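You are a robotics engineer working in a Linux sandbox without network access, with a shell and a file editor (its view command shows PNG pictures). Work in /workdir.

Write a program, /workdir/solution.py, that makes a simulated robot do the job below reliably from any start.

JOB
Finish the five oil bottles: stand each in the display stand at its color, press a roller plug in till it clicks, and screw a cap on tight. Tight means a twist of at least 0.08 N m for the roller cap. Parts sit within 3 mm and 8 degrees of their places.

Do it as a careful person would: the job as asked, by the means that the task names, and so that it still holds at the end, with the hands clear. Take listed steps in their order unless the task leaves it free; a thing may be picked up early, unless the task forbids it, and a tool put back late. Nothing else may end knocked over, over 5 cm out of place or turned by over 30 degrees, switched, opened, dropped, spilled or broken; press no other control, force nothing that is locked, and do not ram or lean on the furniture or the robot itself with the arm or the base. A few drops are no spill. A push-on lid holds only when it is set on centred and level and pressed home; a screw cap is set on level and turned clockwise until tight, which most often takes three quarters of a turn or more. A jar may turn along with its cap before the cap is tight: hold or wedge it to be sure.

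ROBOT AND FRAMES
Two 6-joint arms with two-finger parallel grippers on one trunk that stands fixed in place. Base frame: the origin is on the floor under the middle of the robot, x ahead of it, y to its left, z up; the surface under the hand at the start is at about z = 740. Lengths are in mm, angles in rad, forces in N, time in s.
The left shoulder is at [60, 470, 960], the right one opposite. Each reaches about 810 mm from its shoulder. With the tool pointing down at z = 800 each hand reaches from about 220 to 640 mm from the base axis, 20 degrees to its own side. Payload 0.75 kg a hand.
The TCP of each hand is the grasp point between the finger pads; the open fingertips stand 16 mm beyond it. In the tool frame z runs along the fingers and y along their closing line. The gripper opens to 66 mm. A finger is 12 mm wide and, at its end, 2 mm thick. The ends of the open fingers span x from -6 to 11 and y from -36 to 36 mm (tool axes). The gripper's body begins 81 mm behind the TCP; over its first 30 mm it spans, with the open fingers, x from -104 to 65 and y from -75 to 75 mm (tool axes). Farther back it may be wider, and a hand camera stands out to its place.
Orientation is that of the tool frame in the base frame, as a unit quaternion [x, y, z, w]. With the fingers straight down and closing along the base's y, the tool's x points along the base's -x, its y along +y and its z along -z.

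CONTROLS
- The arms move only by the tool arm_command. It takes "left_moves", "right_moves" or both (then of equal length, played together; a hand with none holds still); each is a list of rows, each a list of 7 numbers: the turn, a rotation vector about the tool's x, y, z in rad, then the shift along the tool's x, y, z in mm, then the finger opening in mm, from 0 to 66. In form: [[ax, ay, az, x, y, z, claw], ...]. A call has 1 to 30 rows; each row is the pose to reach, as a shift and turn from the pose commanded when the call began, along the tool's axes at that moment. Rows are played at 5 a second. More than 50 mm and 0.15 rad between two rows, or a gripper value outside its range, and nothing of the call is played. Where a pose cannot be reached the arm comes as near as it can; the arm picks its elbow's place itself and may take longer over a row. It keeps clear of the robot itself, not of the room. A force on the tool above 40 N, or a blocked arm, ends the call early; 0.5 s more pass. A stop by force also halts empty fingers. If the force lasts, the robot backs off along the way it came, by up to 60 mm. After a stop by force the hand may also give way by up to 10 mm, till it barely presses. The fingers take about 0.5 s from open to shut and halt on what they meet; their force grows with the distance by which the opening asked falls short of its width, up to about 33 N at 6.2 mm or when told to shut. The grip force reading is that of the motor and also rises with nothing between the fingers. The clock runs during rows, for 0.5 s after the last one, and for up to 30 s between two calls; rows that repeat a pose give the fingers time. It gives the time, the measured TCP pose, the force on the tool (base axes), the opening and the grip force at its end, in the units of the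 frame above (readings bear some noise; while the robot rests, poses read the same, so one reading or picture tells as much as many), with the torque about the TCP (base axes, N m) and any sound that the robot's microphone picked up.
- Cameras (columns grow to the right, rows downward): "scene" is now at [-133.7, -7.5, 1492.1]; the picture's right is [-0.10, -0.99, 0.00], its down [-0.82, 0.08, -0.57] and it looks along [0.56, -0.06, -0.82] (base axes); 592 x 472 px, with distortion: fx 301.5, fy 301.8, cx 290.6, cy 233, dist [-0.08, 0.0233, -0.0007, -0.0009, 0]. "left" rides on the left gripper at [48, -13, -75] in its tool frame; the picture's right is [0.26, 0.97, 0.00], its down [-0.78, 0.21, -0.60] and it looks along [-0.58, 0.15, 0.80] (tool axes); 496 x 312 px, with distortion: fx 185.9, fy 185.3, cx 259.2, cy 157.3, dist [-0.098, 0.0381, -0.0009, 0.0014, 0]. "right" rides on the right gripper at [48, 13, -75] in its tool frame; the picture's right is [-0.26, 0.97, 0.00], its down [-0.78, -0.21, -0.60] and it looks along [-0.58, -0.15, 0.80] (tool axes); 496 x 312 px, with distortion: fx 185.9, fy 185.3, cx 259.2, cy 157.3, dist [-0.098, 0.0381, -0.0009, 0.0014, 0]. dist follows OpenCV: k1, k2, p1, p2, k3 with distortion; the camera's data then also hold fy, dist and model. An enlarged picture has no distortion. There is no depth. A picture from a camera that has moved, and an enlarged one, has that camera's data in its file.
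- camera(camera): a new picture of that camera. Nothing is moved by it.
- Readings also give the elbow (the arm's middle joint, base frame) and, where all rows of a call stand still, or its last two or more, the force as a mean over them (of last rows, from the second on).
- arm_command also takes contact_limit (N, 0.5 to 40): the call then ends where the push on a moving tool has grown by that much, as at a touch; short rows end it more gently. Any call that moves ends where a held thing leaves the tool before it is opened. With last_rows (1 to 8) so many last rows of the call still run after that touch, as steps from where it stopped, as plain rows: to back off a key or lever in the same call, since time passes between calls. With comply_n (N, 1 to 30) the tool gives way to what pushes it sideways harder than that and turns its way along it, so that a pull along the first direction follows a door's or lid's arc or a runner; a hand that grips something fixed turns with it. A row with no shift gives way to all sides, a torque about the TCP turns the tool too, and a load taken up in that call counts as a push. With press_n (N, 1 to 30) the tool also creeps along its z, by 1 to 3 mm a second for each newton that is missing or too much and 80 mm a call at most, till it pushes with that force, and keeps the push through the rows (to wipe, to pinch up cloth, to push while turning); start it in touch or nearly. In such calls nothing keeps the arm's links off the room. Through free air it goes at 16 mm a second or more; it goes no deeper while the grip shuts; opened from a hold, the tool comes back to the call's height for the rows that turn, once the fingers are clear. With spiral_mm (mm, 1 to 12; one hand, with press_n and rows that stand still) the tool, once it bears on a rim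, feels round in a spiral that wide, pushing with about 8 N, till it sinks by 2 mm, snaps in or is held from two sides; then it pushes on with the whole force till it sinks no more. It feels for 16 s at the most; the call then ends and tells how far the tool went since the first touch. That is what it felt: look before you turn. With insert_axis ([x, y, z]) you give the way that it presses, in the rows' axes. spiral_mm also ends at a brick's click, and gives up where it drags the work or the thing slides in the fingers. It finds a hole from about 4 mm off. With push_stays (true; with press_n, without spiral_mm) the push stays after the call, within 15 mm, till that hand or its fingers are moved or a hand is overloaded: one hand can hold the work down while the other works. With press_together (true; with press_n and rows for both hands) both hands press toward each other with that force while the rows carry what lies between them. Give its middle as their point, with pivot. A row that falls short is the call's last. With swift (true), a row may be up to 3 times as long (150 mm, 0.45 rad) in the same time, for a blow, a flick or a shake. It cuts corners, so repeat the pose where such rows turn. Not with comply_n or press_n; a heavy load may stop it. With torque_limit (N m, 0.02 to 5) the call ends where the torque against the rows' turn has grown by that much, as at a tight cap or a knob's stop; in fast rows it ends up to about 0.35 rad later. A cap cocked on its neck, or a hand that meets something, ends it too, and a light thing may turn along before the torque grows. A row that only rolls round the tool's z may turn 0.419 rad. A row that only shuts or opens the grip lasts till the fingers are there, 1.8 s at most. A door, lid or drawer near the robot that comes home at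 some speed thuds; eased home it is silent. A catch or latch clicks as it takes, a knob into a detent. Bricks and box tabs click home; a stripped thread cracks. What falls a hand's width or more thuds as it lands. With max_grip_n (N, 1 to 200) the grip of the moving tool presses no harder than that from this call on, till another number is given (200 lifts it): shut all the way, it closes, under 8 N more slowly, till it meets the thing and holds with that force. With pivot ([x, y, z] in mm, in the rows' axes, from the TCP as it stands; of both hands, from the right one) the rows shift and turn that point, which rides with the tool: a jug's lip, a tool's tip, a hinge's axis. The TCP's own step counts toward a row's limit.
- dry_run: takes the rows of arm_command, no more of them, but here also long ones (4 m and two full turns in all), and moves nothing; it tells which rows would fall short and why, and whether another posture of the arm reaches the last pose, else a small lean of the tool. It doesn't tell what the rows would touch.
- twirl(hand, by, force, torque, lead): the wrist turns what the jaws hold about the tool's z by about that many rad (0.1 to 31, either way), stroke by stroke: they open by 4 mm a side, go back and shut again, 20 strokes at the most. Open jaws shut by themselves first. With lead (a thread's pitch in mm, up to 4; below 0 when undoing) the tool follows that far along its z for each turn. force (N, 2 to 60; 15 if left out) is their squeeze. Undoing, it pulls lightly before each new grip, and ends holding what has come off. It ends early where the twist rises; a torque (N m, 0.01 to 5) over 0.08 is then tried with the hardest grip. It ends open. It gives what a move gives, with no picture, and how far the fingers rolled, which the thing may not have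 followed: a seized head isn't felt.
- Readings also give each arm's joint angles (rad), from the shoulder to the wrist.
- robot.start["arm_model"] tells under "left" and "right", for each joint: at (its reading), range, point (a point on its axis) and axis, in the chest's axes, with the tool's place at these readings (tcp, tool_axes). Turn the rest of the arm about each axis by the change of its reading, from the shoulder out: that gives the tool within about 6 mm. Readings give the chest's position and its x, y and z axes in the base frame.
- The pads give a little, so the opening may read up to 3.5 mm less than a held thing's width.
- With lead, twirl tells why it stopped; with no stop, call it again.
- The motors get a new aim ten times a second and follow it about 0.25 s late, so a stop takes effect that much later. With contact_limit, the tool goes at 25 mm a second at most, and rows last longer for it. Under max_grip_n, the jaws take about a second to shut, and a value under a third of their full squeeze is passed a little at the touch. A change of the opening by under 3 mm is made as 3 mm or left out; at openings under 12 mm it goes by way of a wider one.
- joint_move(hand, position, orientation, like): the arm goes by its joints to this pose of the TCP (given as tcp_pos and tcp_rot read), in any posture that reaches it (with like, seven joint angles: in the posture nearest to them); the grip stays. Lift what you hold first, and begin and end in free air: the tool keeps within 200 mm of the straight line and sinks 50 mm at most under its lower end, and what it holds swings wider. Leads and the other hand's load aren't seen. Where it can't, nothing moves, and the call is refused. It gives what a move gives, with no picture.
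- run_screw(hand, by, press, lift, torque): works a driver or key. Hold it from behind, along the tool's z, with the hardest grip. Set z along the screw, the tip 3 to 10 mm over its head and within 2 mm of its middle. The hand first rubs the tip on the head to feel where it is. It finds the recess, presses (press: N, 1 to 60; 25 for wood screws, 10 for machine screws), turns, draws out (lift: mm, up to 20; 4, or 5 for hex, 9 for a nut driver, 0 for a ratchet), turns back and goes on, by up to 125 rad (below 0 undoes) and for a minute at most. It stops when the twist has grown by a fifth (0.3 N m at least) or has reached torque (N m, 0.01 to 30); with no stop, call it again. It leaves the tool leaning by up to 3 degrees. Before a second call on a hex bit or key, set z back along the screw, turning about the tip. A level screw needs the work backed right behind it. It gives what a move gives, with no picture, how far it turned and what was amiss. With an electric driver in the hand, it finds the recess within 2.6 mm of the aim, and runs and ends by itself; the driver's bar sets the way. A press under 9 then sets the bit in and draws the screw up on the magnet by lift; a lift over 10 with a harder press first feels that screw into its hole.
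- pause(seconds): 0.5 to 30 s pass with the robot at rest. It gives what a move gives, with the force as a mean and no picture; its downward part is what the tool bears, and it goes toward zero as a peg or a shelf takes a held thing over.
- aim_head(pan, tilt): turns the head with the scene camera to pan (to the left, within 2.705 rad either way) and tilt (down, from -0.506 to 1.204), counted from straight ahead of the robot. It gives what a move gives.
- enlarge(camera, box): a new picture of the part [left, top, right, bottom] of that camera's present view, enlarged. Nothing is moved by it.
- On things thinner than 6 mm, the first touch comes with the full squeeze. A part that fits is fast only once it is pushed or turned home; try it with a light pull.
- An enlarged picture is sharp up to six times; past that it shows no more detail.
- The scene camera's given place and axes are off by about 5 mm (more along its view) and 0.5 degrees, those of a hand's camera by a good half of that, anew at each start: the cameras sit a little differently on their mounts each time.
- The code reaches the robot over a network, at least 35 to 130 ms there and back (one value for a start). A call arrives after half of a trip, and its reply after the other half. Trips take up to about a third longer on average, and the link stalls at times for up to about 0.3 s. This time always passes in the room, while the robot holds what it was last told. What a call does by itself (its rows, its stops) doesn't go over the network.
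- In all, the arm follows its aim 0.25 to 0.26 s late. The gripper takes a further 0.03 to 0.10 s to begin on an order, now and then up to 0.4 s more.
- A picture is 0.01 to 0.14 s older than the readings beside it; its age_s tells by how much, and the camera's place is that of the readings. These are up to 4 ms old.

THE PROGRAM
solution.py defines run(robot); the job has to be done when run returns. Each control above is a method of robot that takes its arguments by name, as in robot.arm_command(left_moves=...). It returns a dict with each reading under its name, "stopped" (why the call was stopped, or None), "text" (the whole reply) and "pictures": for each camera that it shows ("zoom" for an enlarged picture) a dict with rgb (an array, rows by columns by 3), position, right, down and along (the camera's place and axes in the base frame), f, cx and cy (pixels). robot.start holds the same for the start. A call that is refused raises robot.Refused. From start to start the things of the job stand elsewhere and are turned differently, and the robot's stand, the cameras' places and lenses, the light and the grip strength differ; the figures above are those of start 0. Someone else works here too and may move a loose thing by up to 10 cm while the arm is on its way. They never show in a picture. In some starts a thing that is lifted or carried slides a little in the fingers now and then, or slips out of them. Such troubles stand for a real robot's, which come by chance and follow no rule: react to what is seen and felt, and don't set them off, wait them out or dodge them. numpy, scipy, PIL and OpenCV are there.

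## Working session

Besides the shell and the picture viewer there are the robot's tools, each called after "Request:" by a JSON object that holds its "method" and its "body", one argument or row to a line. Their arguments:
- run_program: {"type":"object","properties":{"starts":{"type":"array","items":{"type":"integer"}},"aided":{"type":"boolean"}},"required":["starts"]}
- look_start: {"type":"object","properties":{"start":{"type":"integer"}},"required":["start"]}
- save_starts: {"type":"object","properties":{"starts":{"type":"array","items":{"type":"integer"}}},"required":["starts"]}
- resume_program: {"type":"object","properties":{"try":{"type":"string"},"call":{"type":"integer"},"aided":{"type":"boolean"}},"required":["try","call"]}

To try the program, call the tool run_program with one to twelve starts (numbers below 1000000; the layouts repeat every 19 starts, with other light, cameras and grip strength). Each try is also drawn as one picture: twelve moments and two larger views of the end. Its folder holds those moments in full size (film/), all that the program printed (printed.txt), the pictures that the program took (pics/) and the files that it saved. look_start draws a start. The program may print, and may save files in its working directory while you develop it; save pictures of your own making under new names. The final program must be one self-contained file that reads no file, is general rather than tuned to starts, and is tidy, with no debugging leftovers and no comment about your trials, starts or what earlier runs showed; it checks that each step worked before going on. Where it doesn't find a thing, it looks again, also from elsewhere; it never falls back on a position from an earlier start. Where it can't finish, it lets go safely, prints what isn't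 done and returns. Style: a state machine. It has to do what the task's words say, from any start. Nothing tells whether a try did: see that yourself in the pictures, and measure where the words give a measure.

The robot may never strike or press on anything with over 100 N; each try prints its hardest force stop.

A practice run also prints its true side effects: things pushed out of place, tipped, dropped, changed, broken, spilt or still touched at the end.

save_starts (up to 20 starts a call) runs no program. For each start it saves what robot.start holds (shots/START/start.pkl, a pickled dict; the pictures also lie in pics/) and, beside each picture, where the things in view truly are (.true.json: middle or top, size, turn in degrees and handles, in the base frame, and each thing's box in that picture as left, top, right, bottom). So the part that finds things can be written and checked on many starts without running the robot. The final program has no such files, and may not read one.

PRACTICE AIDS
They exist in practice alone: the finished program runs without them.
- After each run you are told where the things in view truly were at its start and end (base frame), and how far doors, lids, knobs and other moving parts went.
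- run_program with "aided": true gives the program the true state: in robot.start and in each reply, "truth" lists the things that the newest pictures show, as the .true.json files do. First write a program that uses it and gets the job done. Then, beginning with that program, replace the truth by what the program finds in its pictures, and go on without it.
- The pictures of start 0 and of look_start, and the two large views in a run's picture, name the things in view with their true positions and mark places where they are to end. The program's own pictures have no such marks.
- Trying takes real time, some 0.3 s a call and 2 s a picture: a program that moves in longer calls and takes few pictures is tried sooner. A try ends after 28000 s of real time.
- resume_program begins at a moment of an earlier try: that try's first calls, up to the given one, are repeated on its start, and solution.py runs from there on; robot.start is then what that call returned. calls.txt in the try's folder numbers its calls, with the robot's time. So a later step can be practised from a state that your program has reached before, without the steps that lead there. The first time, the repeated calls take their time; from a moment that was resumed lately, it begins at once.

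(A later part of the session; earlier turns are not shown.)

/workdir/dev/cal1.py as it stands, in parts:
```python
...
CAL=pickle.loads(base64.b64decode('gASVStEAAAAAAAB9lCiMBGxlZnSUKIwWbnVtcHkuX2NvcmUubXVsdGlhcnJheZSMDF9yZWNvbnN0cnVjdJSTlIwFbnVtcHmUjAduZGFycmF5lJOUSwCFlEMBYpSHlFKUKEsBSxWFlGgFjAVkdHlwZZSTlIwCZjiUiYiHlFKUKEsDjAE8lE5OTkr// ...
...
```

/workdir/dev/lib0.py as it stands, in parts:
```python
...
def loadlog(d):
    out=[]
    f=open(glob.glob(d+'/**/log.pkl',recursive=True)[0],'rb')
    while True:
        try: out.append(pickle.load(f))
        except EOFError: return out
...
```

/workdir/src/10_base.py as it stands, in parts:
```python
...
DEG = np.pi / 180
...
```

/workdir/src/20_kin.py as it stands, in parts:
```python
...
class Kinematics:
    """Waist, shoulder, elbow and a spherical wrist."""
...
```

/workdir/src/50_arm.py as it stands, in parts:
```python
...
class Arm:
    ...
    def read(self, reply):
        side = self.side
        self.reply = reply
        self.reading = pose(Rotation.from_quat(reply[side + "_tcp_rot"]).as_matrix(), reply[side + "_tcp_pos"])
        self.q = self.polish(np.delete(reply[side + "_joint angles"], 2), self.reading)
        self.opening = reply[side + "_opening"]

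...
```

```bash
cd /workdir && cat src/30_view.py src/40_board.py
```

```text
# ---------------------------------------------------------------- pictures

class View:
    """A picture with its lens and the camera's pose."""

    def __init__(self, picture):
        self.image = np.asarray(picture["rgb"], np.float32)
        self.size = np.array(self.image.shape[1::-1])
        self.focal = np.array([picture["f"], picture.get("fy", picture["f"])])
        self.middle = np.array([picture["cx"], picture["cy"]])
        self.dist = picture.get("dist")
        u, _, vt = np.linalg.svd(np.array([picture["right"], picture["down"], picture["along"]]).T)
        self.given = pose(u @ vt, picture["position"])
        self.pose = self.given
        self.hidden = np.zeros(self.image.shape[:2], np.uint8)

    def lens(self, local):
        depth = np.maximum(local[..., 2], 1e-3)
        x, y = local[..., 0] / depth, local[..., 1] / depth
        if self.dist is not None:
            k1, k2, p1, p2, k3 = self.dist
            r2 = np.minimum(x * x + y * y, 4.0)
            gain = 1 + r2 * (k1 + r2 * (k2 + r2 * k3))
            x, y = np.clip(x, -20, 20), np.clip(y, -20, 20)
            x, y = (x * gain + 2 * p1 * x * y + p2 * (r2 + 2 * x * x),
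                    y * gain + 2 * p2 * x * y + p1 * (r2 + 2 * y * y))
        return np.stack([x, y], -1) * self.focal + self.middle

    def project(self, points):
        return self.lens(apply(inv(self.pose), points))

    def on_plane(self, pixels, height):
        """Where the rays of these pixels meet a level plane."""
        flat = (np.asarray(pixels, float) - self.middle) / self.focal
        if self.dist is not None:
            flat = cv2.undistortPoints(flat.reshape(-1, 1, 2), np.eye(3), np.array(self.dist, float)).reshape(flat.shape)
        rays = np.concatenate([flat, np.ones(flat.shape[:-1] + (1,))], -1) @ self.pose[:3, :3].T
        return self.pose[:3, 3] + rays * (height - self.pose[2, 3]) / rays[..., 2:]

    def lookup(self, table, pixels):
        index = np.clip(np.rint(pixels), 0, self.size - 1).astype(int)
        return table[index[..., 1], index[..., 0]]

    def shows(self, pixels, border=3):
        inside = ((pixels > border) & (pixels < self.size - 1 - border)).all(-1)
        return inside & (self.lookup(self.hidden, pixels) == 0)

    def sample(self, pixels, image=None):
        grid = np.asarray(pixels, np.float32)
        return cv2.remap(self.image if image is None else image, grid[..., 0], grid[..., 1],
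                         cv2.INTER_CUBIC, borderMode=cv2.BORDER_REPLICATE)

    def edges(self, pixels, normals, reach, image=None):
        """Offset along each normal to the clearest edge nearby, and its contrast."""
        steps = np.arange(-reach - 1, reach + 1.01, 0.5)
        profile = self.sample(pixels[:, None] + steps[None, :, None] * normals[:, None], image)
        slope = norm(profile[:, 2:] - profile[:, :-2], axis=2)
        peak = (slope[:, 1:-1] >= slope[:, 2:]) & (slope[:, 1:-1] > slope[:, :-2])
        score = np.where(peak, slope[:, 1:-1], 0) * np.exp(-0.5 * (steps[2:-2] / reach) ** 2)
        best, rows = score.argmax(1), np.arange(len(score))
        a, b, c = slope[rows, best], slope[rows, best + 1], slope[rows, best + 2]
        return steps[best + 2] + np.clip(0.25 * (a - c) / np.minimum(a - 2 * b + c, -1e-6), -0.5, 0.5), score.max(1)


# ------------------------------------------------------ board, stand, racks

class Block:
    """A wooden block with a row of five holes, in the board's frame (z = 0 on its top)."""

    def __init__(self, centre, half, top, row, pitch, radius, floor):
        self.centre, self.half, self.top = np.array(centre, float), np.array(half, float), top
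        self.radius, self.floor = radius, floor
        self.holes = np.array([[row, centre[1] + k * pitch, floor] for k in range(-2, 3)], float)


BOARD_HALF = np.array([140.0, 320.0])
BOARD_THICK = 9.0
STAND = Block((45, 0), (36, 122), 28.0, 53, 47, 10.4, 6.0)
BOTTLE_RACK = Block((-70, 179), (21, 121), 15.5, -70, 48, 10.7, 4.0)
PLUG_RACK = Block((-85, -180), (15, 110.5), 11.5, -85, 45, 5.5, 4.0)
BLOCKS = (STAND, BOTTLE_RACK, PLUG_RACK)
PATCH_ROW, PATCH_HALF = 24.0, (8.7, 16.5)


def board_outline():
    """Points on the edges of the board and its blocks: place, tangent, whether a side lies below."""
    points, tangents, brinks = [], [], []

    def rectangle(centre, half, height, step, brink):
        corners = np.c_[np.add(centre, np.multiply(half, [[-1, -1], [1, -1], [1, 1], [-1, 1]])), [height] * 4]
        for a, b in zip(corners, np.roll(corners, -1, 0)):
            count = int(norm(b - a) / step)
            points.extend(a + (b - a) * (np.arange(count)[:, None] + 0.5) / count)
            tangents.extend([unit(b - a)] * count)
            brinks.extend([brink] * count)

    rectangle((0, 0), BOARD_HALF, 0, 7, True)
    ring = turn(2, np.arange(16) * np.pi / 8)
    for block in BLOCKS:
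        rectangle(block.centre, block.half, block.top, 5.5, True)
        for x, y, _ in block.holes:
            points.extend([x, y, block.top] + block.radius * ring[:, :, 0])
            tangents.extend(ring[:, :, 1])
            brinks.extend([False] * len(ring))
    for _, y, _ in STAND.holes:
        rectangle((PATCH_ROW, y), PATCH_HALF, STAND.top, 4, False)
    return np.array(points), np.array(tangents), np.array(brinks)


class Board:
    """The bottling board, which is also the landmark that every camera is measured against."""

    def __init__(self, frame):
        self.frame = frame
        self.height = frame[2, 3]
        points, tangents, self.brinks = board_outline()
        self.points, self.tangents = apply(frame, points), tangents @ frame[:3, :3].T

    def holes(self, block):
        return apply(self.frame, block.holes)

    def visible(self, view, camera):
        local = apply(inv(camera), self.points)
        pixels = view.lens(local)
        along = unit(view.lens(local + 0.2 * self.tangents @ camera[:3, :3]) - pixels)
        side_shows = ((camera[:3, 3] - self.points) * np.cross(self.tangents, UP)).sum(1) > 0
        keep = (local[:, 2] > 15) & view.shows(pixels) & ~(self.brinks & side_shows)
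        return self.points[keep], pixels[keep], np.c_[along[:, 1], -along[:, 0]][keep]

    def guesses(self, view, span, pivot):
        """Camera poses, turned by up to span, under which the outline best meets the picture's edges."""
        points, _, normals = self.visible(view, view.pose)
        smooth = np.log(cv2.GaussianBlur(view.image, (0, 0), 1.5) + 25)
        gx, gy = cv2.Sobel(smooth, -1, 1, 0) / 8, cv2.Sobel(smooth, -1, 0, 1) / 8
        xx, yy, xy = (gx * gx).sum(2), (gy * gy).sum(2), (gx * gy).sum(2)
        field = np.dstack([xx - yy, 2 * xy]) / (xx + yy + 0.012 ** 2)[..., None]
        field[view.hidden > 0] = field[[0, -1]] = field[:, [0, -1]] = 0
        wanted = np.c_[normals[:, 0] ** 2 - normals[:, 1] ** 2, 2 * normals.prod(1)][::2]
        steps = np.linspace(-span, span, 27)
        turns = np.stack(np.meshgrid(steps, steps, steps[1::2]), -1).reshape(-1, 3)
        matrices, centre = Rotation.from_rotvec(turns).as_matrix(), pivot * UP
        local = apply(inv(view.pose), points[::2]) - centre
        score = np.concatenate([(view.lookup(field, view.lens(local @ batch + centre)) * wanted).sum((1, 2))
                                for batch in np.array_split(matrices, 20)])
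        for _ in range(6):
            best = score.argmax()
            yield view.pose @ about(centre, matrices[best])
            score[norm(turns - turns[best], axis=1) < span / 3.5] = -np.inf

    def fit(self, view, guess, spread, reaches=(7, 5, 3, 2, 2)):
        """The camera's pose from the outline: pose, information from the picture, matches, their share."""
        twist, prior = np.zeros(6), inv(spread)
        for reach in reaches:
            points, pixels, normals = self.visible(view, guess @ to_pose(twist))
            total = len(points)
            if total < 20:
                return guess, np.zeros((6, 6)), 0, 0.0
            offsets, contrast = view.edges(pixels, normals, reach)
            found = pixels + offsets[:, None] * normals
            scale = reach / 6

            def miss(x):
                return ((view.lens(apply(inv(guess @ to_pose(x)), points)) - found) * normals).sum(1)

            for power in (1, 1, 2, 2):
                error, slope = jacobian(miss, twist, [1e-4] * 3 + [0.01] * 3)
                weight = (contrast > 9) / (1 + (error / scale) ** 2) ** power / (5 * scale ** 2)
                information = slope.T @ (slope * weight[:, None])
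                twist = twist - np.linalg.solve(information + prior, slope.T @ (weight * error) + prior @ twist)
        matches = int(((abs(miss(twist)) < 0.6) & (contrast > 9)).sum())
        return guess @ to_pose(twist), information, matches, matches / total
```

```bash
cd /workdir && cat src/50_arm.py
```

```text
# -------------------------------------------------------------------- arms

class Trouble(Exception):
    """A step did not work; the state machine decides how to go on."""


class Calibration:
    """Where a hand truly is, learnt from its camera's views of the board.

    The unknowns are six joint offsets, the camera's seat on the hand, the shoulder's
    place and how far each joint bends under weight. What the newest view leaves over
    is put down to play in the joints and holds until the arm next travels.
    """

    SPREAD = np.r_[np.array([1.5, 1.5, 1.5, 3, 3, 3]) * DEG, [0.3 * DEG] * 3, [2.0] * 3, [5.0] * 3,
                   np.array([0.01, 0.08, 0.25, 0.5, 0.5, 0.01]) * DEG]
    PLAY = np.array([0.08, 0.05, 0.07, 0.25, 0.15, 0.2]) * DEG
    STEPS = SPREAD * 1e-3

    def __init__(self, kinematics, mount):
        self.kin, self.nominal_mount = kinematics, mount
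        self.values, self.spread = np.zeros(len(self.SPREAD)), np.diag(self.SPREAD ** 2)
        self.play = np.zeros(6)
        self.sightings = []

    def bend(self, q, values):
        return values[:6] + values[15:] * self.kin.weight(q)

    def mount(self, values=None):
        return self.nominal_mount @ to_pose((self.values if values is None else values)[6:12])

    def tool(self, q, values=None, play=None):
        values = self.values if values is None else values
        play = self.play if play is None else play
        return shifted(self.kin.forward(q + self.bend(q, values) + play), values[12:15])

    def joints(self, frame, like):
        """The joint readings at which the tool truly has this pose."""
        true = self.kin.nearest(shifted(frame, -self.values[12:15]), like + self.values[:6])
        return true - self.bend(true - self.values[:6], self.values) - self.play

    def linearise(self, q, camera):
        def miss(x):
            return to_twist(inv(camera) @ self.tool(q, x[6:], x[:6]) @ self.mount(x[6:]))

        error, slope = jacobian(miss, np.r_[np.zeros(6), self.values], np.r_[[1e-5] * 6, self.STEPS])
        return error, slope[:, 6:], slope[:, :6] * self.PLAY

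    def camera_spread(self, q):
        _, slope, play = self.linearise(q, self.tool(q) @ self.mount())
        return slope @ self.spread @ slope.T + play @ play.T + np.diag([0.001 ** 2] * 3 + [0.2 ** 2] * 3)

    def learn(self, q, camera, information):
        noise = inv(information + np.diag([1.0] * 3 + [1e-4] * 3)) + np.diag([0.0007 ** 2] * 3 + [0.12 ** 2] * 3)
        self.sightings.append({"q": q, "camera": camera, "noise": noise})
        for _ in range(4):
            normal, pull = np.diag(self.SPREAD ** -2.0), self.values / self.SPREAD ** 2
            for seen in self.sightings:
                if "at" not in seen or abs(self.values - seen["at"])[:6].max() > 0.2 * DEG:
                    seen["at"], seen["model"] = self.values, self.linearise(seen["q"], seen["camera"])
                error, slope, play = seen["model"]
                error = error + slope @ (self.values - seen["at"])
                weight = inv(seen["noise"] + play @ play.T)
                trust = 1 / (1 + error @ weight @ error / 20) if "used" in seen else 1.0
                seen["used"] = True
                normal, pull = normal + trust * slope.T @ weight @ slope, pull + trust * slope.T @ weight @ error
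            self.values, self.spread = self.values - np.linalg.solve(normal, pull), inv(normal)
        error, _, play = self.linearise(q, camera)
        self.play = -self.PLAY * (play.T @ np.linalg.solve(noise + play @ play.T, error))


class Arm:
    """One arm, moved by true poses, with its joints' friction and softness allowed for."""

    FRICTION = np.array([3.0, 17.0, 9.3, 3.5, 4.3, 4.0]) / 1000
    SAG = np.array([0, 3.2, 1.7, 10, 4, 0]) / 1000
    STIFFNESS = np.array([45.0, 105, 175, 10, 37, 10])

    def __init__(self, robot, side):
        self.robot, self.side = robot, side
        self.kin = Kinematics(robot.start["arm_model"][side], robot.start["chest position"])
        self.read(robot.start)
        self.commanded, self.claw = self.reading, self.opening
        self.cal = Calibration(self.kin, inv(self.reading) @ View(robot.camera(camera=side)["pictures"][side]).given)

    def read(self, reply):
        side = self.side
        self.reply = reply
        self.reading = pose(Rotation.from_quat(reply[side + "_tcp_rot"]).as_matrix(), reply[side + "_tcp_pos"])
        self.q = self.polish(np.delete(reply[side + "_joint angles"], 2), self.reading)
        self.opening = reply[side + "_opening"]

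    def polish(self, q, reading):
        """Joint angles near q that agree with the finer pose reading."""
        frame, points, axes = self.kin.chain(q)
        slope = np.c_[axes * 100, np.cross(axes, frame[:3, 3] - points)].T
        error = np.r_[100 * to_twist(reading @ inv(frame))[:3], reading[:3, 3] - frame[:3, 3]]
        return q + np.linalg.solve(slope.T @ slope + 900 * np.eye(6), slope.T @ error)

    @property
    def tool(self):
        return self.cal.tool(self.q)

    def rest(self, q):
        """The command under which the joints stay at q."""
        return q - self.SAG * self.kin.weight(q)

    def travel(self, frame, like):
        """Go through free air by the joints."""
        self.cal.play = np.zeros(6)
        q = self.cal.joints(frame, like)
        aim = self.rest(q) + self.FRICTION * np.clip((q - self.q) / 0.01, -1, 1)
        target = self.kin.forward(aim)
        try:
            reply = self.robot.joint_move(hand=self.side, position=target[:3, 3].tolist(),
                                          orientation=Rotation.from_matrix(target[:3, :3]).as_quat().tolist(),
                                          like=np.insert(aim, 2, 0).tolist())
        except self.robot.Refused as refusal:
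            raise Trouble(f"a move was refused: {refusal}") from None
        self.finish(reply, target)

    def play(self, aims, claw=None, **options):
        """Play joint commands as rows."""
        self.claw = self.claw if claw is None else float(claw)
        for first in range(0, len(aims), 30):
            frames = [self.kin.forward(aim) for aim in aims[first:first + 30]]
            rows = [[*to_twist(inv(self.commanded) @ frame).tolist(), self.claw] for frame in frames]
            try:
                reply = self.robot.arm_command(**{self.side + "_moves": rows}, **options)
            except self.robot.Refused as refusal:
                raise Trouble(f"a move was refused: {refusal}") from None
            self.finish(reply, frames[-1])

    def finish(self, reply, target):
        self.read(reply)
        self.commanded = self.reading if reply["stopped"] else target
        if reply["stopped"]:
            raise Trouble(f"the {self.side} arm stopped: {reply['stopped']}")

    def aims(self, frames, hold=3):
        """Joint commands that lead the tool through these poses, each joint ahead by its friction."""
        path = [self.q]
        for frame in frames:
            path.append(self.cal.joints(frame, path[-1]))
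        aims, lead = [], np.zeros(6)
        for before, q in zip(path, path[1:]):
            lead = np.clip(lead + (q - before) / 0.0004, -1, 1)
            aims.append(self.rest(q) + self.FRICTION * lead)
        return aims + aims[-1:] * hold + [self.rest(path[-1])]

    def line(self, frame, speed=50.0, claw=None, start=None):
        """Go straight to a pose, at a speed in mm a second."""
        start = self.tool if start is None else start
        twist = to_twist(inv(start) @ frame)
        count = int(max(norm(twist[3:]) / (0.2 * speed), norm(twist[:3]) / 0.08)) + 1
        self.play(self.aims([between(start, frame, (k + 1) / count) for k in range(count)]), claw)

    def settle(self, frame, within=0.35, tries=5):
        """Nudge the tool until it reads as being at the pose."""
        extra = np.zeros(6)
        for _ in range(tries):
            if norm(self.tool[:3, 3] - frame[:3, 3]) < within:
                return
            goal = self.cal.joints(frame, self.q)
            error = goal - self.q
            extra = np.where(extra * error > 0, extra, 0)
            push = self.FRICTION * np.clip(error / 0.0004, -1, 1) + extra
            self.play([self.rest(goal) + push] * 4 + [self.rest(goal)])
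            extra = np.clip(extra + 0.8 * (goal - self.q), -0.004, 0.004)

    def fingers(self, opening, **options):
        self.play([self.rest(self.q)] * 4, opening, **options)

    def picture(self, box=None):
        """A picture from this hand's camera, whole or enlarged, with the best known pose."""
        if box is None:
            view = View(self.robot.camera(camera=self.side)["pictures"][self.side])
        else:
            view = View(self.robot.enlarge(camera=self.side, box=box)["pictures"]["zoom"])
        self.reading = view.given @ inv(self.cal.nominal_mount)
        self.q = self.polish(self.q, self.reading)
        view.pose = self.tool @ self.cal.mount()
        for finger in finger_hulls(self.opening):
            hide(view, apply(self.tool, finger), 0.012 * view.focal[0])
        return view

    def locate(self, board):
        """Measure the hand's pose against the board."""
        view = self.picture()
        spread = self.cal.camera_spread(self.q)
        unsure = np.sqrt(np.trace(spread[:3, :3]))
        guesses = board.guesses(view, min(3 * unsure, 11 * DEG), 60) if unsure > 0.7 * DEG else [view.pose]
        camera, information, matches, share = max((board.fit(view, guess, 4 * spread) for guess in guesses),
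                                                  key=lambda fit: fit[2])
        if matches > 60 and share > 0.5:
            self.cal.learn(self.q, camera, information)
            view.pose = self.tool @ self.cal.mount()
        view.matches, view.share = matches, share
        return view


FINGER_SECTIONS = ((16.0, -3.0, 8.0, 2.0), (-40.0, -21.0, 29.0, 22.0), (-62.0, -29.0, 27.0, 27.0))


def finger_hulls(opening):
    """Points along the edges of the two wedge-shaped fingers, in the tool frame."""
    corners = np.array([[[x, opening / 2 + y, z] for x in (back, front) for y in (0, thick)]
                        for z, back, front, thick in FINGER_SECTIONS])
    points = np.concatenate([np.linspace(a, b, 8).reshape(-1, 3) for a, b in zip(corners, corners[1:])])
    return points, points * [1, -1, 1]


def hide(view, points, margin):
    """Mark what lies behind a convex body as not to be seen."""
    local = apply(inv(view.pose), points)
    local = local[local[:, 2] > 5]
    if len(local) > 2:
        hull = cv2.convexHull(np.clip(view.lens(local), -9000, 9000).astype(np.int32))
        cv2.fillConvexPoly(view.hidden, hull, 1)
        cv2.polylines(view.hidden, [hull], True, 1, max(1, int(2 * margin)))
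```

```bash
cd /workdir && cat dev/log.py dev/exp.py; cut -c1-260 dev/cal1.py; cat dev/e5.py dev/env.py; cat show.sh mont.py dump.py
```

```text
import pickle, time
class Logged:
    def __init__(self, robot):
        self._r=robot; self.start=robot.start; self.Refused=robot.Refused; self.n=0
        self._f=open('log.pkl','wb'); self._put('start',{},robot.start)
    def _put(self,name,kw,r):
        d={k:v for k,v in r.items() if k!='pictures'}
        d['pictures']={c:{k:v for k,v in p.items() if k!='rgb'} for c,p in r.get('pictures',{}).items()}
        pickle.dump((self.n,name,kw,d),self._f); self._f.flush()
    def note(self,tag,**kw):
        pickle.dump((self.n,'note:'+tag,kw,{}),self._f); self._f.flush()
    def __getattr__(self,name):
        def call(**kw):
            self.n+=1
            try: r=getattr(self._r,name)(**kw)
            except self.Refused as e:
                self._put(name,kw,{'refused':str(e)}); raise
            self._put(name,kw,r); return r
        return call
def ori(az,tilt,roll=0):
    return turn(2,az*DEG)@turn(1,np.pi-tilt*DEG)@turn(2,roll*DEG)
def extra(r):
    return ' | '.join(l for l in r['text'].split('\n') if not l.startswith(('left_','right_','chest','head','time_s','left joints','right joints')))
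def go(a,T):
    qs,_=a.kin.solve(T); q=qs[np.argmin(abs(qs[:,3]))]; q0=a.q
    zs=[a.kin.forward(q0+(q-q0)*t)[2,3] for t in np.linspace(0,1,9)]
    if min(zs)<min(zs[0],zs[-1])-25:
        for t in (.33,.66):
            m=q0+(q-q0)*t; F=a.kin.forward(m); F[2,3]=max(F[2,3],min(zs[0],zs[-1])); a.travel(F,m)
    a.travel(T,q)
def azim(a,p): return np.degrees(np.arctan2(p[1]-a.kin.shoulder[1],p[0]-a.kin.shoulder[0]))
def park(a): go(a,pose(ori(0,0),[300,-450*a.kin.sense,950]))
def calib(a,board):
    c=board.frame[:3,3]; sg=a.kin.sense
    for dx,dy,z,az,tilt,roll in [(-70,-120,930,0,0,0),(-70,-120,900,0,0,70),(-60,-100,900,0,0,-70),(-80,-60,900,20,20,0),(-90,-60,900,70,25,0),(-100,-200,890,60,15,0),(-60,-40,880,40,35,0)]:
        go(a,pose(ori(az*sg,tilt,roll*sg),[c[0]+dx,c[1]+dy*sg,z])); a.fingers(40); v=a.locate(board)
np.set_printoptions(precision=2,suppress=True,linewidth=220)
import sys
OUT=open('out.txt','w')
def P(*a): print(*a,file=OUT,flush=True)
import base64
CAL=pickle.loads(base64.b64decode('gASVStEAAAAAAAB9lCiMBGxlZnSUKIwWbnVtcHkuX2NvcmUubXVsdGlhcnJheZSMDF9yZWNvbnN0cnVjdJSTlIwFbnVtcHmUjAduZGFycmF5lJOUSwCFlEMBYpSHlFKUKEsBSxWFlGgFjAVkdHlwZZSTlIwCZjiUiYiHlFKUKEsDjAE8lE5OTkr/////Sv////9LAHSUYolDqDaq1NV6I5k/DXWQPqbgb

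def setup(robot):
    L,R=Arm(robot,'left'),Arm(robot,'right')
    for a in (L,R): a.cal.values,a.cal.spread,a.cal.nominal_mount,a.cal.sightings=CAL[a.side]
    return L,R
def tr(robot,key,cam='scene'):
    P([(t['name'][:10],t['centre'],t['yaw'],t['tilt']) for t in robot.camera(camera=cam)['truth'] if any(k in t['name'] for k in key) and (t['centre'][2]>785 or 'stand' in t['name'])])
def mv(a,T,speed=30,settle=False):
    a.line(T,speed)
    if settle: a.settle(T,.6)
    P('line',a.tool[:3,3]-T[:3,3],a.reply[a.side+'_wrist_force'],extra(a.reply))
def lying(c,yaw,L):
    u=turn(2,(yaw-90)*DEG)[:,0]; return pose(np.c_[-UP,np.cross(u,-UP),u],np.array(c)-u*L/2)
def grasp(th,s,dep): return pose(ori(0,th),[0,0,s])@pose(None,[-2.5,0,-dep])
def nudge(a,d,n=1,claw=None,**o):
    if claw is not None: a.claw=claw
    d=a.commanded[:3,:3].T@np.array(d,float)
    r=a.robot.arm_command(**{a.side+'_moves':[[0,0,0,*(d*(k+1)/n).tolist(),a.claw] for k in range(n)]},**o); a.read(r); a.commanded=a.commanded@pose(None,d)
    return r
def run(robot):
    robot=Logged(robot); L,R=setup(robot)
    board=Board(pose(None,[437,-10,749]))
    m=abs(board.points[:,2]-777)<.1; board.points[m]+=[4,-2,0]
    G=grasp(55,14.5,13)
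    for c,yaw,k,off in (([397,-116,756.2],-97,1,[0,0,0]),([370,-64,756.2],-65,2,[1,-1,0])):
        g=lying(c,yaw,23)@G
        go(R,shifted(g,[0,0,130])); R.fingers(30); mv(R,shifted(g,[0,0,25])); v=R.locate(board); P(v.matches,v.share)
        u=v.project(c); R.picture([u[0]-45,u[1]-28,u[0]+45,u[1]+28])
        mv(R,g,20,True); R.fingers(0); P(R.opening); mv(R,shifted(g,[0,0,130]))
        h=board.holes(STAND)[k]+[4,-2,0]; h[2]=826
        g=pose(turn(2,azim(R,h)*DEG),h+off)@G
        go(R,shifted(g,[0,0,50])); mv(R,shifted(g,[0,0,5])); t=R.tool; v=R.locate(board); P(v.matches,v.share,R.tool[:3,3]-t[:3,3],R.q)
        R.settle(shifted(g,[0,0,4]),.6)
        u=v.project(h+[0,0,8]); box=[u[0]-65,u[1]-41,u[0]+65,u[1]+41]; R.picture(box); P(R.tool[:3,3]-g[:3,3])
        for i in range(12):
            r=nudge(R,[0,0,-3]); P(i,R.tool[:3,3]-g[:3,3],r['right_wrist_force'],extra(r))
            if i in (5,11): R.picture(box)
        if k==1:
          for f in (8,15,22,30):
            r=nudge(R,[0,0,0],15,press_n=f,insert_axis=(R.tool[:3,:3].T@-UP).tolist()); P(f,R.tool[:3,3]-g[:3,3],r['right_wrist_force'],extra(r))
            R.picture(box)
            if 'click' in r['text']: break
        R.fingers(28); R.picture(box); nudge(R,[0,0,60],6); go(R,shifted(g,[-50,-100,70])); tr(robot,['plug','bottle','stand'])
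    robot.enlarge(camera='scene',box=[255,150,355,230])
    robot.pause(seconds=.5)
import glob,sys,os
sys.path.insert(0,'/workdir'); sys.path.insert(0,'/workdir/dev')
from lib0 import loadlog,loadpic,picmap
from mont import mont
import pickle,json
for f in sorted(glob.glob('/workdir/src/*.py')): exec(compile(open(f).read(),f,'exec'))
np.set_printoptions(precision=2,suppress=True,linewidth=220)
def Tof(r,h): return pose(Rotation.from_quat(r[h+'_tcp_rot']).as_matrix(),r[h+'_tcp_pos'])
#!/bin/bash
cd /workdir; d=$(ls -d runs/* | tail -1); cat $d/out.txt; tail -1 $d/calls.txt; python3 mont.py /tmp/m.png ${1:-4} ${2:-0.8} $d/pics/*zoom.png
import sys,cv2,numpy as np
def mont(files,out,cols=2,scale=1.0):
    ims=[cv2.imread(f) if isinstance(f,str) else f for f in files]
    ims=[cv2.resize(i,None,fx=scale,fy=scale,interpolation=cv2.INTER_CUBIC if scale>1 else cv2.INTER_AREA) for i in ims]
    h=max(i.shape[0] for i in ims); w=max(i.shape[1] for i in ims)
    rows=(len(ims)+cols-1)//cols
    M=np.zeros((rows*h,cols*w,3),np.uint8)
    for k,i in enumerate(ims):
        i=i.copy()
        if isinstance(files[k],str): cv2.putText(i,files[k].split('/')[-1][:-4],(3,12),0,0.4,(0,255,255),1)
        M[k//cols*h:k//cols*h+i.shape[0],k%cols*w:k%cols*w+i.shape[1]]=i
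    cv2.imwrite(out,M)
if __name__=='__main__':
    mont(sys.argv[4:],sys.argv[1],int(sys.argv[2]),float(sys.argv[3]))
import json,sys,pickle
for s in range(19):
    th={}
    for c in ['scene','left','right']:
        for t in json.load(open(f'shots/{s}/pics/000_{c}.true.json'))['things']:
            th[(t['name'],tuple(t['centre']))]=t
    print('--',s)
    for k in sorted(th):
        t=th[k]
        ex={a:b for a,b in t.items() if a not in('name','centre','size','yaw','tilt','foot_top_z','box')}
        print(' ',t['name'].replace(' blend','').replace('roller ',''),[int(x) for x in t['centre']],int(t['yaw']),t['tilt'],t['size'] if 'stand' in t['name'] else '',ex or '',end=';')
    print()
```

```bash
cd /workdir && ls runs/012_start1 runs/012_start1/pics | head -40; cat runs/012_start1/out.txt; tail -12 runs/012_start1/calls.txt | cut -c1-420; cat dev/lib0.py; tail -20 runs/012_start1/printed.txt
```

```text
runs/012_start1:
calls.txt
film
film.png
log.pkl
out.txt
pics
printed.txt
solution.py

runs/012_start1/pics:
164_left.json
164_left.png
165_right.json
165_right.png
169_right.json
169_right.png
170_zoom.json
170_zoom.png
line [-0.45 -0.9   0.1 ] [0.4, 0.0, -1.1] 
129 0.6386138613861386
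line [-0.14  0.83 -0.36] [1.0, 1.6, -3.8] 
13.3
line [1.15 0.3  0.63] [3.2, 3.7, -0.5] 
139 208.5 s camera
140 208.5 s enlarge
141 211.3 s arm_command
142 212.9 s arm_command
143 214.4 s arm_command
144 216.0 s arm_command
145 217.6 s arm_command
146 219.2 s arm_command
147 220.5 s arm_command
148 226.3 s arm_command
149 227.5 s joint_move
150 228.8 s joint_move
import numpy as np, cv2, pickle, json, glob, os
from scipy.spatial.transform import Rotation as Rot
from scipy.ndimage import map_coordinates
def T_(R=None,p=None):
    T=np.eye(4)
    if R is not None: T[:3,:3]=R
    if p is not None: T[:3,3]=p
    return T
def exp6(v): return T_(Rot.from_rotvec(v[:3]).as_matrix(),v[3:6])
def log6(T): return np.r_[Rot.from_matrix(T[:3,:3]).as_rotvec(),T[:3,3]]
inv=np.linalg.inv
def loadlog(d):
    out=[]
    f=open(glob.glob(d+'/**/log.pkl',recursive=True)[0],'rb')
    while True:
        try: out.append(pickle.load(f))
        except EOFError: return out
import functools
@functools.lru_cache(None)
def picmap(d):
    fs=sorted((f for f in glob.glob(d+'/pics/*.png') if not os.path.basename(f).startswith('000_')),key=lambda f:int(os.path.basename(f).split('_')[0]))
    ns=[n for n,name,kw,r in loadlog(d) if n>0 and r.get('pictures')]
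    return dict(zip(ns,fs))
def loadpic(d,n,c=None):
    f=picmap(d)[n]
    p=json.load(open(f[:-4]+'.json')); p['rgb']=cv2.imread(f)[:,:,::-1].copy(); return p
class View:
    def __init__(s,p):
        s.rgb=p['rgb']; s.h,s.w=s.rgb.shape[:2]
        s.f=np.array([p['f'],p.get('fy',p['f'])]); s.c=np.array([p['cx'],p['cy']]); s.dist=p.get('dist')
        R=np.array([p['right'],p['down'],p['along']]).T; u,_,vt=np.linalg.svd(R)
        s.T0=T_(u@vt,p['position']); s.T=s.T0.copy()
        s.img=s.rgb.astype(np.float32)
    def projc(s,Q):
        z=np.maximum(Q[...,2],1e-3); x=Q[...,0]/z; y=Q[...,1]/z
        if s.dist is not None:
            k1,k2,p1,p2,k3=s.dist; r2=np.minimum(x*x+y*y,9); g=1+r2*(k1+r2*(k2+r2*k3))
            x,y=x*g+2*p1*x*y+p2*(r2+2*x*x),y*g+p1*(r2+2*y*y)+2*p2*x*y
        return np.stack([x,y],-1)*s.f+s.c
    def proj(s,P,T=None):
        T=s.T if T is None else T
        return s.projc((np.asarray(P,float)-T[:3,3])@T[:3,:3])
    def back(s,uv,z):
        d=np.r_[(np.array(uv)-s.c)/s.f,1]; d=s.T[:3,:3]@d; o=s.T[:3,3]; return o+d*(z-o[2])/d[2]
Traceback (most recent call last):
  File "solution.py", line 622, in run
    go(R,shifted(g,[0,0,50])); mv(R,shifted(g,[0,0,5])); t=R.tool; v=R.locate(board); P(v.matches,v.share,R.tool[:3,3]-t[:3,3],R.q)
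    ~~^^^^^^^^^^^^^^^^^^^^^^^
  File "solution.py", line 578, in go
    a.travel(T,q)
    ~~~~~~~~^^^^^
  File "solution.py", line 445, in travel
    raise Trouble(f"a move was refused: {refusal}") from None
<run_path>.Trouble: a move was refused: it found no way there; nothing moved
```

View /workdir/start0/pics/000_scene.png

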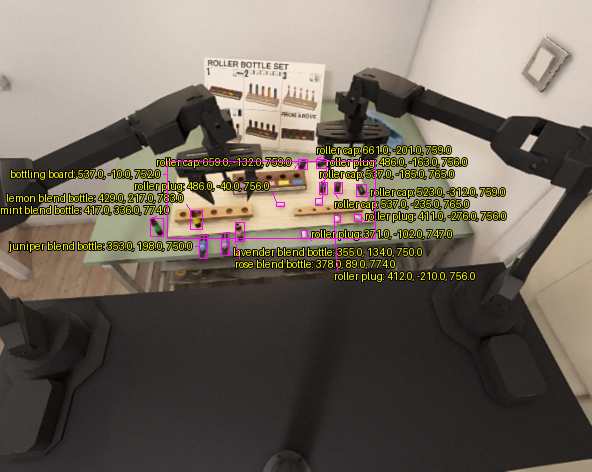

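```bash
cd /workdir && python3 dump.py | cut -c1-1000 | sed 's/ bottle//g; s/  */ /g' | head -40
```

```text
-- 0
 bottling board [537, -10, 752] -90 0 ; juniper [353, 198, 750] -91 90 ; lavender [355, 134, 750] -88 90 ; lemon [429, 217, 783] 104 0 ; mint [417, 336, 774] 144 0 ; cap [523, -312, 759] -83 89 ; cap [537, -235, 765] 0 0 ; cap [537, -185, 765] 0 0 ; cap [659, -132, 759] 64 89 ; cap [661, -201, 759] 35 89 ; plug [371, -102, 747] 89 93 ; plug [411, -276, 756] 136 93 ; plug [412, -210, 756] -76 93 ; plug [486, -163, 756] -125 93 ; plug [486, -40, 756] 166 93 ; rose [378, 89, 774] 31 0 ;
-- 1
 display stand [482, -10, 763] -90 0 [244.0, 72.0, 28.0] ; juniper [410, 189, 783] 103 0 ; lavender [308, 154, 783] 16 0 ; lemon [331, 240, 783] -94 0 ; mint [405, 263, 783] 121 0 ; cap [426, -158, 759] -6 89 ; cap [437, -285, 765] 0 0 ; cap [437, -235, 765] 0 0 ; cap [529, -192, 759] -27 89 ; cap [594, -251, 750] 88 89 ; plug [327, -191, 756] -21 93 ; plug [352, -345, 747] -125 93 ; plug [370, -64, 756] -65 93 ; plug [397, -116, 756] -97 93 ; plug [406, -210, 756] 88 93 ; rose [380, 6, 783] -163 0 ;
-- 2
 bottling board [387, -110, 752] -90 0 ; display stand [432, -110, 763] -90 0 [244.0, 72.0, 28.0] ; juniper [235, 93, 774] 151 0 ; lavender [348, 19, 783] 5 0 ; lemon [212, 155, 750] 82 90 ; mint [230, 207, 774] -147 0 ; cap [366, -227, 759] 8 89 ; cap [387, -385, 765] 0 0 ; cap [412, -348, 759] -77 89 ; cap [457, -335, 765] 0 0 ; cap [462, -263, 759] 123 89 ; plug [253, -409, 756] -5 93 ; plug [253, -315, 756] -39 93 ; plug [309, -163, 756] 20 93 ; plug [333, -230, 756] -76 93 ; rose [269, -32, 783] 52 0 ;
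-- 3
 bottling board [387, -60, 752] -90 0 ; display stand [432, -60, 763] -90 0 [244.0, 72.0, 28.0] ; juniper [317, 119, 787] 36 0 ; lavender [265, 96, 783] 128 0 ; lemon [273, 150, 783] 38 0 ; mint [321, 305, 774] -165 0 ; cap [366, -221, 759] 177 89 ; cap [374, -322, 759] 22 89 ; cap [387, -285, 765] 0 0 ; cap [455, -221, 759] -177 89 ; cap [511, -277, 759] -30 89 ; plug [271, -178, 756] -36 93 ; plug [302, -330, 765] 0 0 ; plug [302, -240, 765] 0 0 ; plug [340, -135, 756] 173 93 ; rose [251, 17, 783] 2 0 ;
-- 4
 display stand [382, -110, 763] -90 0 [244.0, 72.0, 28.0] ; juniper [200, 100, 783] 15 0 ; lavender [228, 36, 783] -177 0 ; lemon [312, 117, 783] 106 0 ; mint [253, 245, 750] -179 90 ; cap [337, -385, 765] 0 0 ; cap [337, -335, 765] 0 0 ; cap [337, -285, 765] 0 0 ; cap [450, -250, 759] 155 89 ; cap [494, -333, 751] 86 90 ; plug [224, -180, 756] -18 93 ; plug [242, -462, 747] 8 93 ; plug [252, -290, 765] 0 0 ; plug [287, -367, 756] -146 93 ; plug [313, -239, 756] 88 93 ; rose [235, -29, 783] -35 0 ;
-- 5
 bottling board [387, -160, 752] -90 0 ; display stand [432, -160, 763] -90 0 [244.0, 72.0, 28.0] ; juniper [269, 27, 783] -121 0 ; lavender [219, 2, 774] -140 0 ; lemon [230, 80, 774] 90 0 ; mint [318, 179, 774] 138 0 ; cap [342, -344, 759] 134 89 ; cap [348, -399, 759] -72 89 ; cap [363, -445, 759] -56 89 ; cap [427, -330, 759] -22 89 ; cap [517, -368, 759] 155 89 ; plug [229, -235, 747] 174 93 ; plug [266, -365, 756] 135 93 ; plug [268, -464, 756] -35 93 ; plug [279, -216, 756] -81 93 ; rose [286, -127, 783] 116 0 ;
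-- 6
 bottling board [487, -10, 752] -90 0 ; juniper [368, 141, 783] -93 0 ; lavender [303, 108, 774] 14 0 ; lemon [372, 193, 783] 92 0 ; mint [328, 215, 774] -102 0 ; cap [472, -258, 759] 150 89 ; cap [481, -360, 750] -64 89 ; cap [487, -185, 765] 0 0 ; cap [542, -305, 759] 145 89 ; cap [600, -193, 759] -132 89 ; plug [333, -85, 747] 42 93 ; plug [356, -192, 756] 53 93 ; plug [370, -348, 747] 10 93 ; plug [431, -226, 756] -46 93 ; plug [454, -116, 756] -6 93 ; rose [432, 33, 783] -138 0 ;
-- 7
 bottling board [437, -110, 752] -90 0 ; juniper [367, 69, 787] 36 0 ; lavender [329, 29, 783] -143 0 ; lemon [259, 116, 750] 90 90 ; mint [332, 206, 783] 156 0 ; cap [390, -361, 759] 12 89 ; cap [391, -409, 759] -151 89 ; cap [406, -235, 759] 23 89 ; cap [468, -338, 759] -53 89 ; cap [472, -285, 759] 112 89 ; plug [308, -253, 756] -151 93 ; plug [311, -150, 756] -94 93 ; plug [329, -393, 756] -5 93 ; plug [349, -445, 747] 174 93 ; plug [352, -290, 765] 0 0 ; rose [308, -59, 783] -33 0 ;
-- 8
 bottling board [487, -110, 752] -90 0 ; display stand [532, -110, 763] -90 0 [244.0, 72.0, 28.0] ; juniper [302, 77, 750] -90 90 ; lavender [369, 2, 783] -84 0 ; lemon [355, 114, 783] -4 0 ; mint [373, 178, 783] -92 0 ; cap [434, -326, 759] -179 89 ; cap [479, -262, 759] 154 89 ; cap [493, -458, 750] 6 89 ; cap [517, -324, 759] -83 89 ; cap [557, -285, 765] 0 0 ; plug [318, -374, 747] -176 93 ; plug [335, -239, 747] -7 93 ; plug [402, -290, 765] 0 0 ; plug [402, -200, 765] 0 0 ; rose [331, -23, 774] 147 0 ;
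-- 9
 display stand [432, -60, 763] -90 0 [244.0, 72.0, 28.0] ; juniper [350, 113, 783] 134 0 ; lavender [278, 39, 783] 19 0 ; lemon [256, 169, 783] 100 0 ; mint [256, 272, 774] 37 0 ; cap [371, -367, 759] 109 89 ; cap [386, -208, 759] 179 89 ; cap [414, -270, 759] 98 89 ; cap [512, -312, 759] -177 89 ; cap [520, -194, 759] -53 89 ; plug [267, -354, 756] -108 93 ; plug [302, -285, 765] 0 0 ; plug [302, -240, 765] 0 0 ; plug [323, -125, 756] -147 93 ; plug [351, -188, 756] 31 93 ; rose [285, -22, 783] -77 0 ;
-- 10
 bottling board [437, -10, 752] -90 0 ; juniper [303, 215, 783] 100 0 ; lavender [367, 121, 787] 0 0 ; lemon [327, 253, 783] -9 0 ; mint [317, 354, 750] 176 90 ; cap [397, -195, 759] -14 89 ; cap [402, -248, 759] -9 89 ; cap [415, -304, 759] 95 89 ; cap [552, -255, 759] -92 89 ; cap [574, -179, 759] -179 89 ; plug [301, -190, 756] 158 93 ; plug [324, -76, 756] 146 93 ; plug [328, -30, 756] -87 93 ; plug [352, -280, 765] 0 0 ; plug [352, -235, 765] 0 0 ; rose [258, 19, 750] 91 90 ;
-- 11
 bottling board [487, -60, 752] -90 0 ; juniper [417, 119, 787] 36 0 ; lavender [306, 99, 750] -92 90 ; lemon [372, 195, 783] -65 0 ; mint [418, 294, 774] -15 0 ; cap [464, -195, 759] 38 89 ; cap [487, -335, 765] 0 0 ; cap [487, -285, 765] 0 0 ; cap [557, -235, 765] 0 0 ; cap [604, -286, 759] 97 89 ; plug [315, -157, 747] 135 93 ; plug [349, -302, 756] 177 93 ; plug [362, -219, 756] 127 93 ; plug [370, -260, 756] -82 93 ; plug [402, -240, 765] 0 0 ; rose [356, 6, 783] 145 0 ;
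-- 12
 bottling board [487, -160, 752] -90 0 ; juniper [451, -11, 783] 175 0 ; lavender [386, -65, 783] -128 0 ; lemon [371, 121, 783] 63 0 ; mint [372, 199, 750] 179 90 ; cap [495, -420, 759] -27 89 ; cap [500, -313, 759] 36 89 ; cap [510, -378, 759] 100 89 ; cap [596, -311, 759] 55 89 ; cap [599, -374, 759] -66 89 ; plug [324, -299, 747] -126 93 ; plug [369, -216, 756] 14 93 ; plug [425, -318, 756] -8 93 ; plug [430, -380, 756] 146 93 ; plug [431, -412, 756] -136 93 ; rose [384, -106, 783] 21 0 ;
-- 13
 bottling board [437, -10, 752] -90 0 ; juniper [283, 152, 774] 17 0 ; lavender [367, 121, 787] 0 0 ; lemon [314, 249, 783] 108 0 ; mint [376, 344, 750] -180 90 ; cap [437, -285, 765] 0 0 ; cap [437, -235, 765] 0 0 ; cap [437, -185, 765] 0 0 ; cap [540, -182, 759] -172 89 ; cap [633, -312, 750] 144 89 ; plug [352, -235, 765] 0 0 ; plug [384, -102, 756] 46 93 ; plug [385, -352, 747] -87 93 ; plug [403, -195, 756] -15 93 ; plug [409, -137, 756] 109 93 ; rose [393, 29, 783] -92 0 ;
-- 14
 bottling board [537, -60, 752] -90 0 ; juniper [424, 112, 783] 104 0 ; lavender [423, 75, 783] 24 0 ; lemon [383, 151, 774] 166 0 ; mint [480, 251, 783] -81 0 ; cap [498, -283, 759] 132 89 ; cap [525, -414, 750] -157 89 ; cap [537, -235, 765] 0 0 ; cap [599, -274, 759] 50 89 ; cap [607, -235, 765] 0 0 ; plug [359, -339, 747] -168 93 ; plug [372, -156, 747] 112 93 ; plug [403, -269, 756] 1 93 ; plug [409, -237, 756] 67 93 ; plug [463, -99, 756] -51 93 ; rose [420, -27, 783] -114 0 ;
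-- 15
 bottling board [387, -60, 752] -90 0 ; display stand [432, -60, 763] -90 0 [244.0, 72.0, 28.0] ; juniper [317, 119, 787] 36 0 ; lavender [212, 99, 750] -89 90 ; lemon [212, 192, 750] 94 90 ; mint [293, 289, 774] -57 0 ; cap [360, -205, 759] 23 89 ; cap [387, -285, 765] 0 0 ; cap [405, -346, 759] -31 89 ; cap [452, -266, 759] -175 89 ; cap [497, -177, 759] 86 89 ; plug [264, -206, 756] 144 93 ; plug [302, -285, 765] 0 0 ; plug [302, -240, 765] 0 0 ; plug [344, -324, 756] -2 93 ; rose [235, 41, 774] -175 0 ;
-- 16
 bottling board [487, -60, 752] -90 0 ; juniper [359, 87, 783] 61 0 ; lavender [302, 24, 750] 89 90 ; lemon [305, 200, 750] 86 90 ; mint [411, 272, 774] -17 0 ; cap [487, -335, 765] 0 0 ; cap [487, -285, 765] 0 0 ; cap [487, -235, 765] 0 0 ; cap [552, -315, 759] 74 89 ; cap [575, -213, 759] -121 89 ; plug [306, -213, 747] -92 93 ; plug [307, -304, 747] 1 93 ; plug [393, -393, 747] 167 93 ; plug [402, -195, 765] 0 0 ; plug [466, -168, 756] -79 93 ; rose [356, -26, 783] -113 0 ;
-- 17
 bottling board [437, -60, 752] -90 0 ; juniper [367, 119, 787] 36 0 ; lavender [251, 77, 750] 85 90 ; lemon [310, 144, 783] -97 0 ; mint [260, 182, 750] -90 90 ; cap [437, -335, 765] 0 0 ; cap [452, -284, 759] 122 89 ; cap [456, -213, 759] -62 89 ; cap [515, -226, 759] 144 89 ; cap [606, -312, 750] -14 89 ; plug [305, -252, 756] 111 93 ; plug [381, -165, 756] -125 93 ; plug [384, -284, 756] -59 93 ; plug [384, -99, 756] 86 93 ; plug [404, -389, 747] 97 93 ; rose [419, 46, 783] 29 0 ;
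-- 18
 bottling board [537, -10, 752] -90 0 ; juniper [370, 144, 774] 70 0 ; lavender [516, 106, 783] 108 0 ; lemon [467, 217, 787] 27 0 ; mint [499, 268, 783] 102 0 ; cap [537, -285, 765] 0 0 ; cap [537, -185, 765] 0 0 ; cap [563, -227, 759] 88 89 ; cap [663, -252, 759] -6 89 ; cap [672, -190, 759] -28 89 ; plug [366, -255, 747] -82 93 ; plug [401, -232, 756] -168 93 ; plug [403, -167, 756] -34 93 ; plug [442, -45, 756] 103 93 ; plug [490, -112, 756] 171 93 ; rose [417, 61, 783] -53 0 ;
```

```bash
cd /workdir && cat > /tmp/a.py <<'E'
exec(open('/workdir/dev/env.py').read())
lg=loadlog('runs/012_start1')
st=lg[0][3]; kin=Kinematics(st['arm_model']['right'],st['chest position'])
print(kin.low,kin.high)
for n,name,kw,r in lg:
    if name=='joint_move': print(n,np.array(kw['like']),np.array(kw['position']),r.get('right_joint angles'),r.get('refused'))
import base64
src=open('dev/cal1.py').read().split('\n')[1]; exec(src)
for s in CAL: v=CAL[s][0]; print(s,v[:6]/DEG,v[6:9]/DEG,v[9:15],v[15:]/DEG,np.sqrt(np.diag(CAL[s][1]))[15:]/DEG)
E
python3 /tmp/a.py
```

```text
[-3.05 -1.82  0.03 -3.05 -1.83 -3.05] [3.05 1.22 3.11 3.05 2.2  3.05]
3 [ 1.07  0.38  0.    1.72 -0.77  0.88 -1.53] [383.04 -99.82 904.1 ] [1.07, 0.386, 0.0, 1.737, -0.764, 0.88, -1.518] None
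16 [ 0.98  0.33  0.    1.72 -0.5   0.6  -1.06] [395.04 -67.23 924.66] [0.983, 0.368, 0.0, 1.717, -0.494, 0.609, -1.073] None
17 [ 0.88  0.39  0.    1.75 -0.25  0.28 -0.54] [424.87 -53.2  903.52] [0.878, 0.396, 0.0, 1.747, -0.241, 0.295, -0.562] None
18 [ 0.77  0.46  0.    1.78  0.09 -0.1  -0.1 ] [483.5  -60.78 908.01] None it found no way there; nothing moved
left [ 1.41  0.21 -0.22 -4.35 -0.01 -2.32] [0.13 0.05 0.07] [-0.26  0.83 -0.28  1.57 -4.28  1.2 ] [ 0.   -0.01  0.13 -0.01  0.03  0.  ] [0.01 0.02 0.12 0.47 0.27 0.01]
right [-0.46  0.23 -0.21  1.37  1.67 -0.04] [-0.21  0.02 -0.05] [ 2.75  0.25 -2.34  3.76 -1.15  0.83] [ 0.   -0.02  0.    0.02 -0.01  0.  ] [0.01 0.04 0.2  0.47 0.37 0.01]
```

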